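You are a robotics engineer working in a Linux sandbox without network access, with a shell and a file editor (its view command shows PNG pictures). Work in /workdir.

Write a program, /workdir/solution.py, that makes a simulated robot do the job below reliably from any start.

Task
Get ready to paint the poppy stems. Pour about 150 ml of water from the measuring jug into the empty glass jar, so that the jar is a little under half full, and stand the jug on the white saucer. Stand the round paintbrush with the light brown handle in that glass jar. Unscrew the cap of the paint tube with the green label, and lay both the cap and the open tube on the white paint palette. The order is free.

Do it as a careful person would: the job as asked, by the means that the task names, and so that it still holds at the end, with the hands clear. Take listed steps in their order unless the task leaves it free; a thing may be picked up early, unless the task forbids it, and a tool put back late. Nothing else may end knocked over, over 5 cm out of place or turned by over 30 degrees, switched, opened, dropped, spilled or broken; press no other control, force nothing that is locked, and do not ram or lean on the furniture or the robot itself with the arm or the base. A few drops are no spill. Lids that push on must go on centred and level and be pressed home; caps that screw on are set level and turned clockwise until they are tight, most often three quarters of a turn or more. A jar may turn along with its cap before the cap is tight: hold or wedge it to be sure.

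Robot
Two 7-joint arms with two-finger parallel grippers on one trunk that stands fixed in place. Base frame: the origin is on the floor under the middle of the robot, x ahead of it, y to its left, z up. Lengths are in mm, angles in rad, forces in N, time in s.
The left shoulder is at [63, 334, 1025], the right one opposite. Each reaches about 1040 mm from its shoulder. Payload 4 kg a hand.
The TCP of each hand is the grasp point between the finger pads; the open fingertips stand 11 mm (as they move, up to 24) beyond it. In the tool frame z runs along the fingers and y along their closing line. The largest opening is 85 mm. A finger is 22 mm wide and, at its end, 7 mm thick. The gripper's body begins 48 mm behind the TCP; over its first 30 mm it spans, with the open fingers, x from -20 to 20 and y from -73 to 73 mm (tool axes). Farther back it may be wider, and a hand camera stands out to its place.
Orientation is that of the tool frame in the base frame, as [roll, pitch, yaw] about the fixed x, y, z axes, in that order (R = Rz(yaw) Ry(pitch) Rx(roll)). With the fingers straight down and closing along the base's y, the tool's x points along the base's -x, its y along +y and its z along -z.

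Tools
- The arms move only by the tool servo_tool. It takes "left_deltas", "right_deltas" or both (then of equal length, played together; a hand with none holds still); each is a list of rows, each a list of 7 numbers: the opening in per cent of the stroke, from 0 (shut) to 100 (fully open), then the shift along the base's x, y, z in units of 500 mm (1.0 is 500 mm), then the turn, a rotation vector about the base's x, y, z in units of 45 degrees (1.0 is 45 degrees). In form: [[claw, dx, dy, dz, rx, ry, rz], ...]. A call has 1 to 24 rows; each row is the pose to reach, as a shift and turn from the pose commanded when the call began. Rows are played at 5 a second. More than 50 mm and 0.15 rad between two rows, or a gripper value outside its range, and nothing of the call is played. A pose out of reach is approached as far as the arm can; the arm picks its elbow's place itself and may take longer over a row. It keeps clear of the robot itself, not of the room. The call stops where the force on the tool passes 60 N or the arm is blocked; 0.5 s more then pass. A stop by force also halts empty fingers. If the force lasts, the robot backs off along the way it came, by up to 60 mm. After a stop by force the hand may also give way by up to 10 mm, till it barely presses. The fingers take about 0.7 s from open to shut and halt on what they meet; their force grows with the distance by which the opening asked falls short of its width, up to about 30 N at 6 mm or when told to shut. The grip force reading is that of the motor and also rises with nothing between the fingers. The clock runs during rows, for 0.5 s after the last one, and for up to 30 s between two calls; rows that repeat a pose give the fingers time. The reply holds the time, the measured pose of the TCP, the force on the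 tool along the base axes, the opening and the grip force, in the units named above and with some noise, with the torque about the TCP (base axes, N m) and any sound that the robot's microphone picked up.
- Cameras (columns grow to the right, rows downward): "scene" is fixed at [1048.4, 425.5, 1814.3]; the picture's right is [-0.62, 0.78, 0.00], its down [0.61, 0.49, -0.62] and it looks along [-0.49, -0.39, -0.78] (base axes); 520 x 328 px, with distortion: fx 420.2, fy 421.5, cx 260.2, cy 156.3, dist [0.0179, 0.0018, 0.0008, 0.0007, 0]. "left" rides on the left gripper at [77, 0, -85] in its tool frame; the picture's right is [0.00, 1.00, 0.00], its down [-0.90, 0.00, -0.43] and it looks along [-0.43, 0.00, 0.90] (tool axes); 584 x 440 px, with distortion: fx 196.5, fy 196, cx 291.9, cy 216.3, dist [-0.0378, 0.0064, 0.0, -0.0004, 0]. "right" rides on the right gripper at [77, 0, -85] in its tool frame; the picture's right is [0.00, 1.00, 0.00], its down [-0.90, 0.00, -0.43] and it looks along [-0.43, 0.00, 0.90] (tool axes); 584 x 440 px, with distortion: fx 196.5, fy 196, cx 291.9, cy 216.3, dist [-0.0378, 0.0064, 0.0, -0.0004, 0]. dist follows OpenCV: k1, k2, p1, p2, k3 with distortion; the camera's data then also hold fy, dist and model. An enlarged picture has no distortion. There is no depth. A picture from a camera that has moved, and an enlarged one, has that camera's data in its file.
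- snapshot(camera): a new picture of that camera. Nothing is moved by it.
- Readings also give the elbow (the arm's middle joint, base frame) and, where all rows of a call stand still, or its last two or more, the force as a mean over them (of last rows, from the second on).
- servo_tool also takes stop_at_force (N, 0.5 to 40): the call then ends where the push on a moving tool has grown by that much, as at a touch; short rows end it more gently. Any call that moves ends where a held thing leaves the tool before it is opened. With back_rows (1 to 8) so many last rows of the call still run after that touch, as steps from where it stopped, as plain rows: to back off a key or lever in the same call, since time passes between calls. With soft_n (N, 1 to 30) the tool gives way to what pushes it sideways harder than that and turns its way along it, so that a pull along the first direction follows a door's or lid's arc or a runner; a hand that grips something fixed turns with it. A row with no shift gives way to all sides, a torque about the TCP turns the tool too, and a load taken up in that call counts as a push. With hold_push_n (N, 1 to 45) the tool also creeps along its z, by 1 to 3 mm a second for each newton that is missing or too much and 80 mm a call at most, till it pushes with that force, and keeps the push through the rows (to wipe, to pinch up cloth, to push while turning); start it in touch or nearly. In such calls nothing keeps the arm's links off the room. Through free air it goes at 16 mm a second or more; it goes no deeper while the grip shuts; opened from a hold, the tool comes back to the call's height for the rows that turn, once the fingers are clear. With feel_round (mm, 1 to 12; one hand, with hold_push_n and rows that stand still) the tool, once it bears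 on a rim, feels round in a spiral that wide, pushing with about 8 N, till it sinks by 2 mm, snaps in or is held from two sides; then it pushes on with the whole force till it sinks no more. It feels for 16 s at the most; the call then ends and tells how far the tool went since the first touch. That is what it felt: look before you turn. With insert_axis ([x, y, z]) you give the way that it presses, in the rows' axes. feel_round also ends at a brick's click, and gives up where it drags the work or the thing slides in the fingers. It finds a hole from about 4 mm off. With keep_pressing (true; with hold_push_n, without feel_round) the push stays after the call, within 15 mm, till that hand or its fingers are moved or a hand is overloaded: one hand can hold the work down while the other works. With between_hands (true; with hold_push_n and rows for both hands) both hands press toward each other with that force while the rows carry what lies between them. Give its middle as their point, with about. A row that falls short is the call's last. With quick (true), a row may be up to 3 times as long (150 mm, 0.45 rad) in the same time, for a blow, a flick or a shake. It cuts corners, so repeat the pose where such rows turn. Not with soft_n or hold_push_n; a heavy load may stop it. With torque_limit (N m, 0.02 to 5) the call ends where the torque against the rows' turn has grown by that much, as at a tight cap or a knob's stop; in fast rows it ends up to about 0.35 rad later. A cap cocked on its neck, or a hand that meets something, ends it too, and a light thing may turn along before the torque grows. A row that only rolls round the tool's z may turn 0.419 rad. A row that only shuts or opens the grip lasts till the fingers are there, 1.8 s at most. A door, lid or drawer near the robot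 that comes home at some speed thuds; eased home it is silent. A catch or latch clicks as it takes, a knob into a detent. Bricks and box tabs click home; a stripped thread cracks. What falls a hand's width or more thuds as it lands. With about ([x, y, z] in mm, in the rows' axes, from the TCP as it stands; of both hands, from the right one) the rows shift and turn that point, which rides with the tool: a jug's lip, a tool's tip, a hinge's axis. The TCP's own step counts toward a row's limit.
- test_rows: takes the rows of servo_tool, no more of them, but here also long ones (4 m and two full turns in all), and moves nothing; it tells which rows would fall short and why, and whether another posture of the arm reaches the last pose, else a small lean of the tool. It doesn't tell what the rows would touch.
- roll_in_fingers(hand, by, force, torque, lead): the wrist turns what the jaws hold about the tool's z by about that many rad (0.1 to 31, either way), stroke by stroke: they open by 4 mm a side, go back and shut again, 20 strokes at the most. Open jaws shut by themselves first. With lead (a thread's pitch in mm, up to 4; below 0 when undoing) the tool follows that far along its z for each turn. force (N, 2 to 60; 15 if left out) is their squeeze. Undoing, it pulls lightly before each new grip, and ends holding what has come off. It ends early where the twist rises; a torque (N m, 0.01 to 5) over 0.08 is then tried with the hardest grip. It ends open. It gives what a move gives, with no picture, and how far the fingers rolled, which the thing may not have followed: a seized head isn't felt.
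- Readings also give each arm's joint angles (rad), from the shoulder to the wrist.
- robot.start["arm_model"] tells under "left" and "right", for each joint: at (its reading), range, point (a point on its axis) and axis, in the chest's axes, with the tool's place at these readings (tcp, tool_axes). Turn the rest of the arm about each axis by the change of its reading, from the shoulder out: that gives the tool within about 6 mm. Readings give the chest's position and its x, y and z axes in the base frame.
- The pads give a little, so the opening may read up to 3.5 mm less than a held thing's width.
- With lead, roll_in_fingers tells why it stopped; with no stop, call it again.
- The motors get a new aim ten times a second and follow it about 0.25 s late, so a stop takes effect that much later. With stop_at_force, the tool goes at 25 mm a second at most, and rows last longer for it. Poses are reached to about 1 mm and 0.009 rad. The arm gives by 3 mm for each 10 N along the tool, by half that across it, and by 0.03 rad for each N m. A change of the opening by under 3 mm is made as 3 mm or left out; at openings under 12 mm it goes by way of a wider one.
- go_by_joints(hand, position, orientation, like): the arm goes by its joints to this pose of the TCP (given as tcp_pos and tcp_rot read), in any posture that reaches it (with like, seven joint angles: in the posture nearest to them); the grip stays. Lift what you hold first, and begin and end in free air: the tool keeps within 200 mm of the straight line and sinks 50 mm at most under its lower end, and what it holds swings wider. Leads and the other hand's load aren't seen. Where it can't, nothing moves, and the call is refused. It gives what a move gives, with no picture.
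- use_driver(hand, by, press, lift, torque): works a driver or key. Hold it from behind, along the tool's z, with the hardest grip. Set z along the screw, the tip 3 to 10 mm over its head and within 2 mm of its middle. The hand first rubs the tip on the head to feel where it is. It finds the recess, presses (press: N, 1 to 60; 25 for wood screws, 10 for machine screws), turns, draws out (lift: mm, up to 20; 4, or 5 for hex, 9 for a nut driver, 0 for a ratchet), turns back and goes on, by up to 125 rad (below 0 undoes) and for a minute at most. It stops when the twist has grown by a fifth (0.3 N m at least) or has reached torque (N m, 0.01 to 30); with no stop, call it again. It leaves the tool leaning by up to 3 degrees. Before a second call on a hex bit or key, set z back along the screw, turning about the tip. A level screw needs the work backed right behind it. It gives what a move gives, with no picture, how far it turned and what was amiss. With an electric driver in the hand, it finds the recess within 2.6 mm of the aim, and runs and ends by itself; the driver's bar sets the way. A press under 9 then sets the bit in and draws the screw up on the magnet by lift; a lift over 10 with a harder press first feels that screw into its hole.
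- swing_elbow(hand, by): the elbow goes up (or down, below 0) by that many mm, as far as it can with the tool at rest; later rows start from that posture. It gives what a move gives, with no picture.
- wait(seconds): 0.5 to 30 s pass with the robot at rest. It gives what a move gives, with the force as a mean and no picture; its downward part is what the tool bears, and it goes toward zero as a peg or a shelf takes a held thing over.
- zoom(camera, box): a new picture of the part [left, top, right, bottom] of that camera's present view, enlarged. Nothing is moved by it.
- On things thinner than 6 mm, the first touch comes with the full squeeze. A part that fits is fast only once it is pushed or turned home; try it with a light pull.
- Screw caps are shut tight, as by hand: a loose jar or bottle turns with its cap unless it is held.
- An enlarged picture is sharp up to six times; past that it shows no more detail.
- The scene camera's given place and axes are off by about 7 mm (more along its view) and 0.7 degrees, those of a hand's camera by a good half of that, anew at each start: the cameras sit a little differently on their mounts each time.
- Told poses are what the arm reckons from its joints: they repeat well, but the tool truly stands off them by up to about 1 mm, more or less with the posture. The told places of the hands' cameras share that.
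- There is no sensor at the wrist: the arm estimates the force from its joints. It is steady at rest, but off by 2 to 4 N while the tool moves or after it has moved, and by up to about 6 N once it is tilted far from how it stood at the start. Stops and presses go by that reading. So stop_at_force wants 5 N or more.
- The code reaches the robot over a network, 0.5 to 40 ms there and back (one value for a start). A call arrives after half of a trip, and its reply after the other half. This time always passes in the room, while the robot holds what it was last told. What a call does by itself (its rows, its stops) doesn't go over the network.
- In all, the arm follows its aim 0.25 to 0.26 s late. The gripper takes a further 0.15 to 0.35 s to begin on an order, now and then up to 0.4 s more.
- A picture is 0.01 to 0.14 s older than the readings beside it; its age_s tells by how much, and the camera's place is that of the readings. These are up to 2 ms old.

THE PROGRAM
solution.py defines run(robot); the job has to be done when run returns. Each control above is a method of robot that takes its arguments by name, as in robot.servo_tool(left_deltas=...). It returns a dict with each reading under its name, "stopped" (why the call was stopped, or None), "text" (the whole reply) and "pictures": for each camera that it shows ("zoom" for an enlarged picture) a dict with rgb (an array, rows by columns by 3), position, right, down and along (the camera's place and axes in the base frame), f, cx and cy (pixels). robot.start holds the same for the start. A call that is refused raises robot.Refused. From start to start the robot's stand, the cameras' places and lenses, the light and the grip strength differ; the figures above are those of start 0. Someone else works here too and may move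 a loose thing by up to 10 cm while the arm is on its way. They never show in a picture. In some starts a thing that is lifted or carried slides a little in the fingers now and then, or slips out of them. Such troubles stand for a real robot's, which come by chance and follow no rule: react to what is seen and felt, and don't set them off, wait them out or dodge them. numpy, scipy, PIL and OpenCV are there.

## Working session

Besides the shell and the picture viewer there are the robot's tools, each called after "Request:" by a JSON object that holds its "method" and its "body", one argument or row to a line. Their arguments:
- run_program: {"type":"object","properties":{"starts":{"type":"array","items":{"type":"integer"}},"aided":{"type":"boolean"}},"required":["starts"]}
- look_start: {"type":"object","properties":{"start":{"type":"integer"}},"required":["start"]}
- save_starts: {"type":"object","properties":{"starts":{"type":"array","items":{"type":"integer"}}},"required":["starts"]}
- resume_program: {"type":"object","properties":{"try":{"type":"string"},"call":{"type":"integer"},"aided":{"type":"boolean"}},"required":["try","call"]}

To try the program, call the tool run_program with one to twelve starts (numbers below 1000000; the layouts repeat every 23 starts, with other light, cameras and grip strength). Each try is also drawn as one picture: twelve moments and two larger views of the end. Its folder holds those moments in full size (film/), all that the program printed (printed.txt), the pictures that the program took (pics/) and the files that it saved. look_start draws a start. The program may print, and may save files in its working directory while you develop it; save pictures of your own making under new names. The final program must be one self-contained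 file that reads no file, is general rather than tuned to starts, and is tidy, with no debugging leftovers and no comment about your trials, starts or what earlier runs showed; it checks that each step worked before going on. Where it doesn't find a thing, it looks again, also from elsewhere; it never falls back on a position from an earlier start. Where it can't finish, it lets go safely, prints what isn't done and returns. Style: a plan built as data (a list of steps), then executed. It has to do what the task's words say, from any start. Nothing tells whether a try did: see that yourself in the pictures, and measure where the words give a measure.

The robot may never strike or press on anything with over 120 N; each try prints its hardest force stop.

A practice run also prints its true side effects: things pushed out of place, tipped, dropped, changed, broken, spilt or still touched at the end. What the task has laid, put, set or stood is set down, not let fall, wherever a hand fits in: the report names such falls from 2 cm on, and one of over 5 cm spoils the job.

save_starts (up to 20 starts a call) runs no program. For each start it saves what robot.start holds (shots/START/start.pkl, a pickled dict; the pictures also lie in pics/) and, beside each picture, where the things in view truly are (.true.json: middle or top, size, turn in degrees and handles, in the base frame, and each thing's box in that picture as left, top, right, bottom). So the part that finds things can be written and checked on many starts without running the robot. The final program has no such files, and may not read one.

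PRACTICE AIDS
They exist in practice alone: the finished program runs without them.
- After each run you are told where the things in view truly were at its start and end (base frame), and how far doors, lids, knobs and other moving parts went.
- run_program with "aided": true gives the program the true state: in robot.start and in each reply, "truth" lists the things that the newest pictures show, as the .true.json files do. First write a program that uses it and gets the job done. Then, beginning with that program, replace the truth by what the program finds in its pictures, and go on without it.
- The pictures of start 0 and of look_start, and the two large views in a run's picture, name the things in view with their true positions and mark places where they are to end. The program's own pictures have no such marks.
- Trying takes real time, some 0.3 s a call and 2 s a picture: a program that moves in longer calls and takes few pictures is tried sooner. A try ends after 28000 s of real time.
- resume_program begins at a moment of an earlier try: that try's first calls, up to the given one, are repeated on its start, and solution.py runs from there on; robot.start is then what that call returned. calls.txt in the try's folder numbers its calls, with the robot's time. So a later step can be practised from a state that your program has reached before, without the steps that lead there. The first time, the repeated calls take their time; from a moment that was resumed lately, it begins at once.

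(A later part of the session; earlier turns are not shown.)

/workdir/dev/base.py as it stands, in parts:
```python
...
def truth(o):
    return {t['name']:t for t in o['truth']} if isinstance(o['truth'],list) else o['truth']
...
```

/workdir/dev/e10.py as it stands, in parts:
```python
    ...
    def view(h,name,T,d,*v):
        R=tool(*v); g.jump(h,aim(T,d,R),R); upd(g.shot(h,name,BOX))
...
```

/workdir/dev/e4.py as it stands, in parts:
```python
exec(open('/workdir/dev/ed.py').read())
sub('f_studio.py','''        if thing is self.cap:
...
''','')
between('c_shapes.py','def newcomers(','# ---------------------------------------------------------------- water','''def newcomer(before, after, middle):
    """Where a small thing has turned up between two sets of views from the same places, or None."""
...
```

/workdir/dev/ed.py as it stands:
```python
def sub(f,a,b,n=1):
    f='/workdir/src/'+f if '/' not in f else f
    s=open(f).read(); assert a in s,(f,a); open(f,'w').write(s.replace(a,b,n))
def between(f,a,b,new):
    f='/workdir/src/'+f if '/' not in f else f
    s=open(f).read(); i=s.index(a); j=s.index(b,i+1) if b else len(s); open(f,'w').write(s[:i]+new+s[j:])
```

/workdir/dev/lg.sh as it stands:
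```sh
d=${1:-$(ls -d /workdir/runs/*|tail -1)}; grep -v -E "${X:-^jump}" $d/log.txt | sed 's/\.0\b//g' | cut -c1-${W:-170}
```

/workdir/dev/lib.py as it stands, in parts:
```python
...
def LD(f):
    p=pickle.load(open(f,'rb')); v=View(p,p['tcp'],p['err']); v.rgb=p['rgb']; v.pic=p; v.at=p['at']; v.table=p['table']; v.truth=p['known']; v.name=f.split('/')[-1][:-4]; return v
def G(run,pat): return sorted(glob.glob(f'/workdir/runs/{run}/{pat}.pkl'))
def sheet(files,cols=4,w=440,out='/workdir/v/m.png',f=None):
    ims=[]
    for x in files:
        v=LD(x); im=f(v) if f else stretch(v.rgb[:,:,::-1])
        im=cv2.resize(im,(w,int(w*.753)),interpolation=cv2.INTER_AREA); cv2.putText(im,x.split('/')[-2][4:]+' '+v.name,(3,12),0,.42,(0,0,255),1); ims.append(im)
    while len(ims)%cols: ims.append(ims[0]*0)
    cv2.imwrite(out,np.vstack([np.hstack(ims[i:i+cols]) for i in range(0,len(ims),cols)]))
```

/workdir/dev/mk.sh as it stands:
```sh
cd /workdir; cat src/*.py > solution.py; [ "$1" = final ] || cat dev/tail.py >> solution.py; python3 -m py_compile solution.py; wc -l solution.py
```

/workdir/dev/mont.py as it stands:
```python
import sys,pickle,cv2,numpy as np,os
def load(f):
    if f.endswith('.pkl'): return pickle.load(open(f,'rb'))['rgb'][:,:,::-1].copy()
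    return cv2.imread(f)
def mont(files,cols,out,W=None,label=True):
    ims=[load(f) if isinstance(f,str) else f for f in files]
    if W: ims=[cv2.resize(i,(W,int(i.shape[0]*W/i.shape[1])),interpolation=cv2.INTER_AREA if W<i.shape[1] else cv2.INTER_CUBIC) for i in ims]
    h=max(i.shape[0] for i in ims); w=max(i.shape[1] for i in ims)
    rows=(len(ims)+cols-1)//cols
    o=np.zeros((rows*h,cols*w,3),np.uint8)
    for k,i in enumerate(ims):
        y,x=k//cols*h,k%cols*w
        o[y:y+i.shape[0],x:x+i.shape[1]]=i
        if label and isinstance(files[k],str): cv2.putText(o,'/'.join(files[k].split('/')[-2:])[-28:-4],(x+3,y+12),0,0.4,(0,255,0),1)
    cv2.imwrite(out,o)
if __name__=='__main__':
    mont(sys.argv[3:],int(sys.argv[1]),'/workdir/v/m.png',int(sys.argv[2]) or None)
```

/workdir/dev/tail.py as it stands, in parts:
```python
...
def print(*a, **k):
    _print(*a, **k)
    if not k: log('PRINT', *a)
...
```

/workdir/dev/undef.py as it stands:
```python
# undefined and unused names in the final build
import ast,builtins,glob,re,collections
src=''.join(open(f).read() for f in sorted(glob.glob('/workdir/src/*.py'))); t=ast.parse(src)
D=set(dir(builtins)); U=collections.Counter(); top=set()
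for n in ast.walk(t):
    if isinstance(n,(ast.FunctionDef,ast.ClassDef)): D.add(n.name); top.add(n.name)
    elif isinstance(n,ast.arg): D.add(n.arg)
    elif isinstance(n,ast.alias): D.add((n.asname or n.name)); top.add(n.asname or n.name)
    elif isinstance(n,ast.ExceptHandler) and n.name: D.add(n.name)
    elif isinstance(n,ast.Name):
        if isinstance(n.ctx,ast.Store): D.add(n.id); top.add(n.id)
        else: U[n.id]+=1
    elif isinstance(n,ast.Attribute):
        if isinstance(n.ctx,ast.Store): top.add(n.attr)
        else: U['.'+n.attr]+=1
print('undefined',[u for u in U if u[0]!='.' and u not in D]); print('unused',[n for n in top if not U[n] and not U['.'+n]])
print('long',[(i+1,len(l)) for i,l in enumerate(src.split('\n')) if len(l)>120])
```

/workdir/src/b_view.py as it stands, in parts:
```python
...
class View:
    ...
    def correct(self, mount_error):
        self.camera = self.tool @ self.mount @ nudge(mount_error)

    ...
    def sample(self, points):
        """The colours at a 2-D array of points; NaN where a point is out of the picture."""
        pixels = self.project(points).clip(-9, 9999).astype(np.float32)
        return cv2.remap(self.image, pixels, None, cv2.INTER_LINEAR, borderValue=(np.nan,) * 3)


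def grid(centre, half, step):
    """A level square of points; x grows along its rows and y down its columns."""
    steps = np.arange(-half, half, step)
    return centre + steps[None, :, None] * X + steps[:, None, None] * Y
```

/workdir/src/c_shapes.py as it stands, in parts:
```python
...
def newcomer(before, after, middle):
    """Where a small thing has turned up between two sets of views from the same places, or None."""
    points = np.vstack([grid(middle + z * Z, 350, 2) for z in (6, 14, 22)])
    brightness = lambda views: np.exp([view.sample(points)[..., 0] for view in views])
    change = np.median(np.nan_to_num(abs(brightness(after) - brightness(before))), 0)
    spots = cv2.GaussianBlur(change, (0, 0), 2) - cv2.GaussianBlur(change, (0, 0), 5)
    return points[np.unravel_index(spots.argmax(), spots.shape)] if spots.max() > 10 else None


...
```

```bash
cd /workdir; echo == 11; bash dev/lg.sh runs/042_start11 | sed -n '/^take_jug/,/^take_tube/p' | cut -c1-150 | grep -v "pour_l glass" ; echo == 14;  bash dev/lg.sh runs/042_start14 | sed -n '/INJECT/,$p' | cut -c1-150 | grep -v "pour_l glass jar True"
```

```text
== 11
take_jug 104.7 cpu 37
  see 011_take_jug_r glass jar True 0.77 shift 0.7 err [ 1.5 -0.2  1.9] 0
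  see 012_take_jug_r measuring jug True 0.47 shift 0.7 err [-1.5  0.   1.9] -0.2
INJECT mv_jug
  see 013_take_jug_r measuring jug False 0.06 shift 1.9 err [-26.  -70.    1.9] -0
PRINT take_jug: the measuring jug is no longer where it was
take_jug 112.4 cpu 38
  see 014_take_jug_r glass jar True 0.78 shift 0.7 err [0.9 0.1 1.9] 0
  see 015_take_jug_r measuring jug False 0.11 shift 12.7 err [-21.1 -57.3   1.9] -37.5
  see 017_take_jug_r measuring jug True 0.49 shift 0.9 err [-1.8 -0.   1.9] 0
  see 018_take_jug_r measuring jug True 0.43 shift 1 err [-1.6  1.   1.9] 0
  grip right 0 49.2 41.2
  inhand 130.9 g jug [0, -61, 43] z 857 -90 2 gap 48.8 40.4
  follow 019_take_jug_r [0.62] [0.46] tcp [-76, 0, 112] err [-0.3 -1.4  1.4] was [0.2 0.4 3.1] tilt 1.9/2
INJECT mv_jar1
bring_jug_to_jar 130.9 cpu 40
  see 020_bring_jug_to_jar_l glass jar False 0.03 shift 20.6 err [-0.1 61.6  1.9] 0
  see 021_bring_jug_to_jar_l glass jar False 0.07 shift 14.8 err [ 8.5 64.3  1.9] 0
  see 023_bring_jug_to_jar_l glass jar True 0.76 shift 0.2 err [-0.5 -1.   1.9] 0
  see 024_bring_jug_to_jar_l glass jar True 0.52 shift 2.1 err [-1.9 -2.6  1.9] 0
  follow 025_bring_jug_to_jar_r [0.5] [0.5] tcp [-76, 0, 112] err [-0.9 -1.6  1.2] was [-0.9 -1.6  1.2] tilt 0.4/1
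pour 161.6 cpu 42
  level 026_pour_l None 0
  follow 028_pour_r [0.5] [0.36] tcp [-76, 1, 113] err [-1.  -1.5  1.3] was [-1.7 -0.7  1.6] tilt 52.6/52
  level 029_pour_l 7.5 17.32
  follow 031_pour_r [0.46] [0.46] tcp [-76, 1, 113] err [ 0.4 -0.9  1.5] was [ 0.4 -0.9  1.5] tilt 55.5/55
  level 032_pour_l 19 61.58
  follow 034_pour_r [0.47] [0.47] tcp [-76, 1, 113] err [ 0.  -1.   0.6] was [ 0.  -1.   0.6] tilt 57.3/57
  level 035_pour_l 32 111.61
  follow 037_pour_r [0.46] [0.46] tcp [-76, 1, 113] err [-0.6 -1.2  0.8] was [-0.6 -1.2  0.8] tilt 60.3/60
  level 038_pour_l 41.5 148.17
take_jug 214.8 cpu 44
INJECT mv_saucer
stand_jug 214.8 cpu 44
  follow 039_stand_jug_r [0.53] [0.53] tcp [-76, 1, 113] err [-0.4 -2.7  0.8] was [-0.4 -2.7  0.8] tilt 0.2/1
  inhand 233.9 g jug [-2, -60, 43] z 859 134 0 gap 48.8 39.5
  see 040_stand_jug_r saucer False 0.08 shift 6.5 err [-57.7 -46.3   1.9] 0
  inhand 239.3 g jug [0, -62, 43] z 860 -128 1 gap 48.8 39.2
  stop 247.4 in row 19 (right hand): the force on the tool change [529.4, -358.4, 864]
  see 041_stand_jug_r saucer False -0.03 shift 7.7 err [-46.1 -49.5   1.9] 0
  see 043_stand_jug_r saucer True 0.71 shift 1.5 err [ 0.8 -0.8  1.9] 0
PRINT stand_jug: the saucer was not under the jug
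take_jug 258.6 cpu 46
  see 044_take_jug_r glass jar True 0.77 shift 2.5 err [1.6 0.4 1.9] 0
  see 045_take_jug_r measuring jug True 0.46 shift 1.5 err [-2.5  0.1  1.9] 0.3
  see 046_take_jug_r measuring jug True 0.47 shift 1.4 err [-2.1  1.5  1.9] 0
  grip right 0 49.2 40.6
  follow 047_take_jug_r [0.55] [0.55] tcp [-77, -0, 113] err [-0.  -1.   1.8] was [-0.  -1.   1.8] tilt 0.5/0
stand_jug 274.5 cpu 48
  follow 048_stand_jug_r [0.61] [0.53] tcp [-77, -2, 116] err [-1.  -1.4 -0.5] was [-0.  -1.   1.8] tilt 0.4/0
  inhand 284.6 g jug [-2, -61, 42] z 861 135 0 gap 49.2 40.2
  see 049_stand_jug_r saucer True 0.81 shift 0.8 err [ 1.4 -0.3  1.9] 0
  stop 288.1 in row 14 (right hand): the force on the tool change [674.7, -357.9, 876.8]
check_jug 292.7 cpu 48
  see 050_check_jug_r measuring jug True 0.49 shift 1.7 err [-0.9 -0.7 10.9] -0.4
take_tube 300.5 cpu 48
== 14
INJECT drop_jug1
  inhand 121.6 g jug [0, -41, 77] z 822 -87 0 gap 73.7 0
  inhand 125.2 g jug [-2, -51, 83] z 826 -87 6 gap 6.1 41.3
  stop 125.2 in row 3 (right hand): the held thing left the tool; [532.9, -408.1, 909.4]
PRINT bring_jug_to_jar: stopped in row 3 (right hand): the held thing left the tool
take_jug 126.9 cpu 38
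MOVED 128.1 measuring jug [533, -358, 826] -87 -> [532, -356, 822] -85 0 tcp [442, 435, 1100] [533, -409, 966]
  see 015_take_jug_r glass jar True 0.78 shift 0.5 err [0.2 0.4 1.4] 0
  see 016_take_jug_r measuring jug True 0.47 shift 8.7 err [-1.3 -0.4  1.4] -0.8
  see 017_take_jug_r measuring jug True 0.5 shift 1.4 err [-0.6  0.9  1.4] -0
  grip right 0 49.3 40.7
  inhand 143.1 g jug [-0, -61, 42] z 857 -85 2 gap 48.7 40.2
  follow 018_take_jug_r [0.6] [0.48] tcp [-78, -1, 113] err [-1.1 -0.6  0.3] was [0.  0.2 1.7] tilt 1.8/2
bring_jug_to_jar 143.1 cpu 39
  see 019_bring_jug_to_jar_l glass jar True 0.55 shift 2 err [2.2 0.3 1.4] 0
  see 020_bring_jug_to_jar_l glass jar True 0.56 shift 1.9 err [2.1 0.4 1.4] 0
  follow 021_bring_jug_to_jar_r [0.53] [0.53] tcp [-78, -1, 113] err [-1.1 -0.9  0.7] was [-1.1 -0.9  0.7] tilt 0.4/0
INJECT mv_jar2
pour 155.4 cpu 39
  level 022_pour_l None 0
  see 023_pour_l glass jar False 0.05 shift 11.7 err [19.3 17.9  1.4] 0
PRINT pour: the jar is no longer under the jug's lip
take_jug 174.3 cpu 40
bring_jug_to_jar 174.3 cpu 40
  see 024_bring_jug_to_jar_l glass jar False 0.01 shift 3.7 err [ 7.1 27.3  1.4] 0
  see 025_bring_jug_to_jar_l glass jar False 0.04 shift 8.6 err [15.7 18.9  1.4] 0
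  see 027_bring_jug_to_jar_l glass jar True 0.74 shift 0.3 err [ 0.8 -1.   1.4] 0
  see 028_bring_jug_to_jar_l glass jar True 0.55 shift 1.6 err [ 2.1 -0.1  1.4] 0
  follow 029_bring_jug_to_jar_r [0.51] [0.51] tcp [-78, -1, 113] err [-1.6 -0.7  0.4] was [-1.6 -0.7  0.4] tilt 0.2/0
pour 193.3 cpu 42
  level 030_pour_l None 0
  follow 032_pour_r [0.54] [0.42] tcp [-77, -0, 113] err [ 0.2 -0.1  1.2] was [-0.6  0.6  0.6] tilt 52.7/52
  level 033_pour_l 6.5 13.47
  follow 035_pour_r [0.48] [0.48] tcp [-77, -0, 113] err [-0.8 -0.8  0.5] was [-0.8 -0.8  0.5] tilt 55.1/55
  level 036_pour_l 17.5 55.8
  follow 038_pour_r [0.51] [0.51] tcp [-77, -0, 113] err [ 0.1 -0.6  0.9] was [ 0.1 -0.6  0.9] tilt 57.3/57
  level 039_pour_l 31 107.76
  follow 041_pour_r [0.53] [0.53] tcp [-77, -0, 113] err [-0.2 -0.1  1.4] was [-0.2 -0.1  1.4] tilt 59.9/59
  level 042_pour_l 42.5 152.01
take_jug 246 cpu 44
INJECT drop_jug2
  inhand 247.7 g jug [5, -53, 79] z 823 -79 0 gap 74.5 0
  inhand 251.1 g jug [0, -60, 82] z 823 -75 2 gap 39.1 42.1
  grip right 0 39.1 42.1
INJECT loose_jug
PRINT stand_jug: fake slide
take_jug 253.9 cpu 44
  see 043_take_jug_r glass jar True 0.78 shift 1.1 err [0.5 0.1 1.4] 0
  see 044_take_jug_r measuring jug True 0.5 shift 2.6 err [-0.9 -0.9  1.4] -1.3
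  see 045_take_jug_r measuring jug True 0.38 shift 1.8 err [0.6 0.2 1.4] -0
  grip right 0 49.3 41.1
  inhand 278.9 g jug [-0, -62, 43] z 857 -75 1 gap 49.3 40.7
  follow 046_take_jug_r [0.6] [0.47] tcp [-78, 2, 113] err [ 1.1 -0.4  0.9] was [ 0.1 -0.7  1.3] tilt 1.4/1
stand_jug 278.9 cpu 45
  follow 047_stand_jug_r [0.6] [0.6] tcp [-78, 2, 113] err [ 1.1 -0.4  0.9] was [ 1.1 -0.4  0.9] tilt 1.4/1
  see 048_stand_jug_r saucer True 0.81 shift 0.4 err [ 0.  -1.   1.4] 0
  stop 293 in row 14 (right hand): the force on the tool change [676.9, -403.6, 876.4]
check_jug 297.5 cpu 46
  see 049_check_jug_r measuring jug True 0.49 shift 2.1 err [-1.6  0.1 10.4] -0.1
check_jug 305.3 cpu 46
  see 050_check_jug_r measuring jug True 0.49 shift 0.6 err [-2.   0.5 10.4] 0.2
PRINT All done.
```

```bash
cd /workdir; cat > dev/t9.py <<'E'
exec(open('/workdir/dev/lib.py').read())
r='042_start0'
for fs in (G(r,'*check_cap_l')[1:5],G(r,'*take_cap_l')[4:8],G(r,'*take_cap_l')[8:12]):
    now=[LD(f) for f in fs]; then=[LD(f) for f in G(r,'*look_round_l')]
    for v in then: v.correct(now[0].pic['err'])
    mid=np.array([555,266,now[0].table]); t0=time.time()
    points=np.vstack([grid(mid+z*Z,350,2) for z in (6,14,22)])
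    br=lambda views: np.exp([view.sample(points)[..., 0] for view in views])
    co=lambda views: np.array([view.sample(points) for view in views])
    d=co(now)-co(then)
    for nm,ch in (('lin',abs(br(now)-br(then))),('col',np.linalg.norm(d,axis=-1)*br(now))):
      ch=np.median(np.nan_to_num(ch),0)
      sm=cv2.GaussianBlur(ch,(0,0),2)-cv2.GaussianBlur(ch,(0,0),5)
      o=[]
      for _ in range(3):
        y,x=np.unravel_index(sm.argmax(),sm.shape); o.append((points[y,x]-now[-1].truth['tube cap']['centre'],round(float(sm[y,x]),1))); sm[np.linalg.norm(points-points[y,x],axis=2)<30]=-1
      print(nm,o)
sheet(G(r,'*check_cap_l')[:4],cols=4)
E
python3 dev/t9.py; grep check_cap_l runs/042_start0/log.txt
```

```text
lin [(array([  2. , -11. ,   7.5]), 8.4), (array([ 166. , -141. ,    7.5]), 5.6), (array([ 198. , -113. ,   -8.5]), 5.1)]
col [(array([-4. , -3. , -0.5]), 15.7), (array([ 128. , -259. ,   -0.5]), 6.2), (array([ 172. , -125. ,   -8.5]), 5.8)]
lin [(array([ 0. , -9. , -0.5]), 7.8), (array([ 166. , -141. ,    7.5]), 5.5), (array([ -78. , -481. ,    7.5]), 4.5)]
col [(array([-4. , -3. , -0.5]), 18.3), (array([ 166. , -125. ,    7.5]), 6.5), (array([ -76. , -481. ,    7.5]), 4.1)]
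lin [(array([ 2. , -9. , -0.5]), 8.6), (array([ 134. , -257. ,   -8.5]), 5.0), (array([ 152. , -287. ,   -8.5]), 4.8)]
col [(array([-4. , -3. , -0.5]), 17.3), (array([ 136. , -261. ,   -8.5]), 5.0), (array([ -66. , -485. ,    7.5]), 4.9)]
  see 022_check_cap_l cap False 0.3 shift 7.6 err [-2.2  0.5 14.5] -0.0
```

View /workdir/v/m.png

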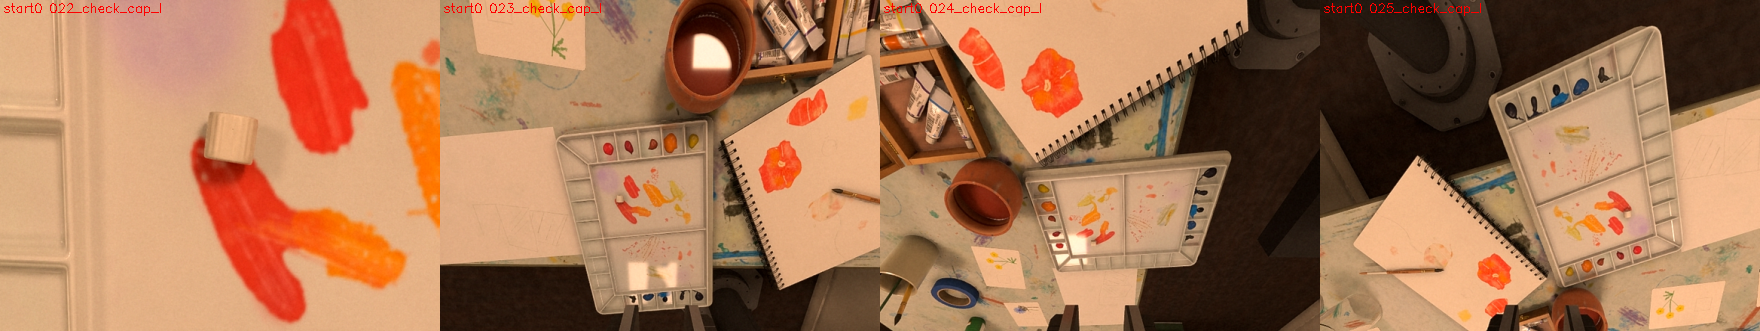

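```bash
cd /workdir; cat > dev/e5.py <<'E'
exec(open('/workdir/dev/ed.py').read())
sub('c_shapes.py','''    brightness = lambda views: np.exp([view.sample(points)[..., 0] for view in views])
    change = np.median(np.nan_to_num(abs(brightness(after) - brightness(before))), 0)
''','''    then, now = (np.array([view.sample(points) for view in views]) for views in (before, after))
    change = np.median(np.nan_to_num(np.linalg.norm(now - then, axis=3) * np.exp(now[..., 0])), 0)
''')
E
python3 dev/e5.py && python3 dev/undef.py && bash dev/mk.sh && python3 - <<'E'
exec(open('/workdir/dev/lib.py').read())
for r,a in (('041_start4',1),('041_start11',1),('041_start0',1),('042_start0',0)):
    now=[LD(f) for f in G(r,'*take_cap_l')[a:a+4]]; then=[LD(f) for f in G(r,'*look_round_l')]
    for v in then: v.correct(now[0].pic['err'])
    print(newcomer(then,now,np.array([555,266,now[0].table]))-now[-1].truth['tube cap']['centre'])
E
```

```text
undefined []
unused ['_', 'run', '__init__']
long []
1457 solution.py
[-4.    1.   -7.54]
[0.   0.   1.92]
[ 0.   -2.    8.18]
[1.  2.  2.5]
```

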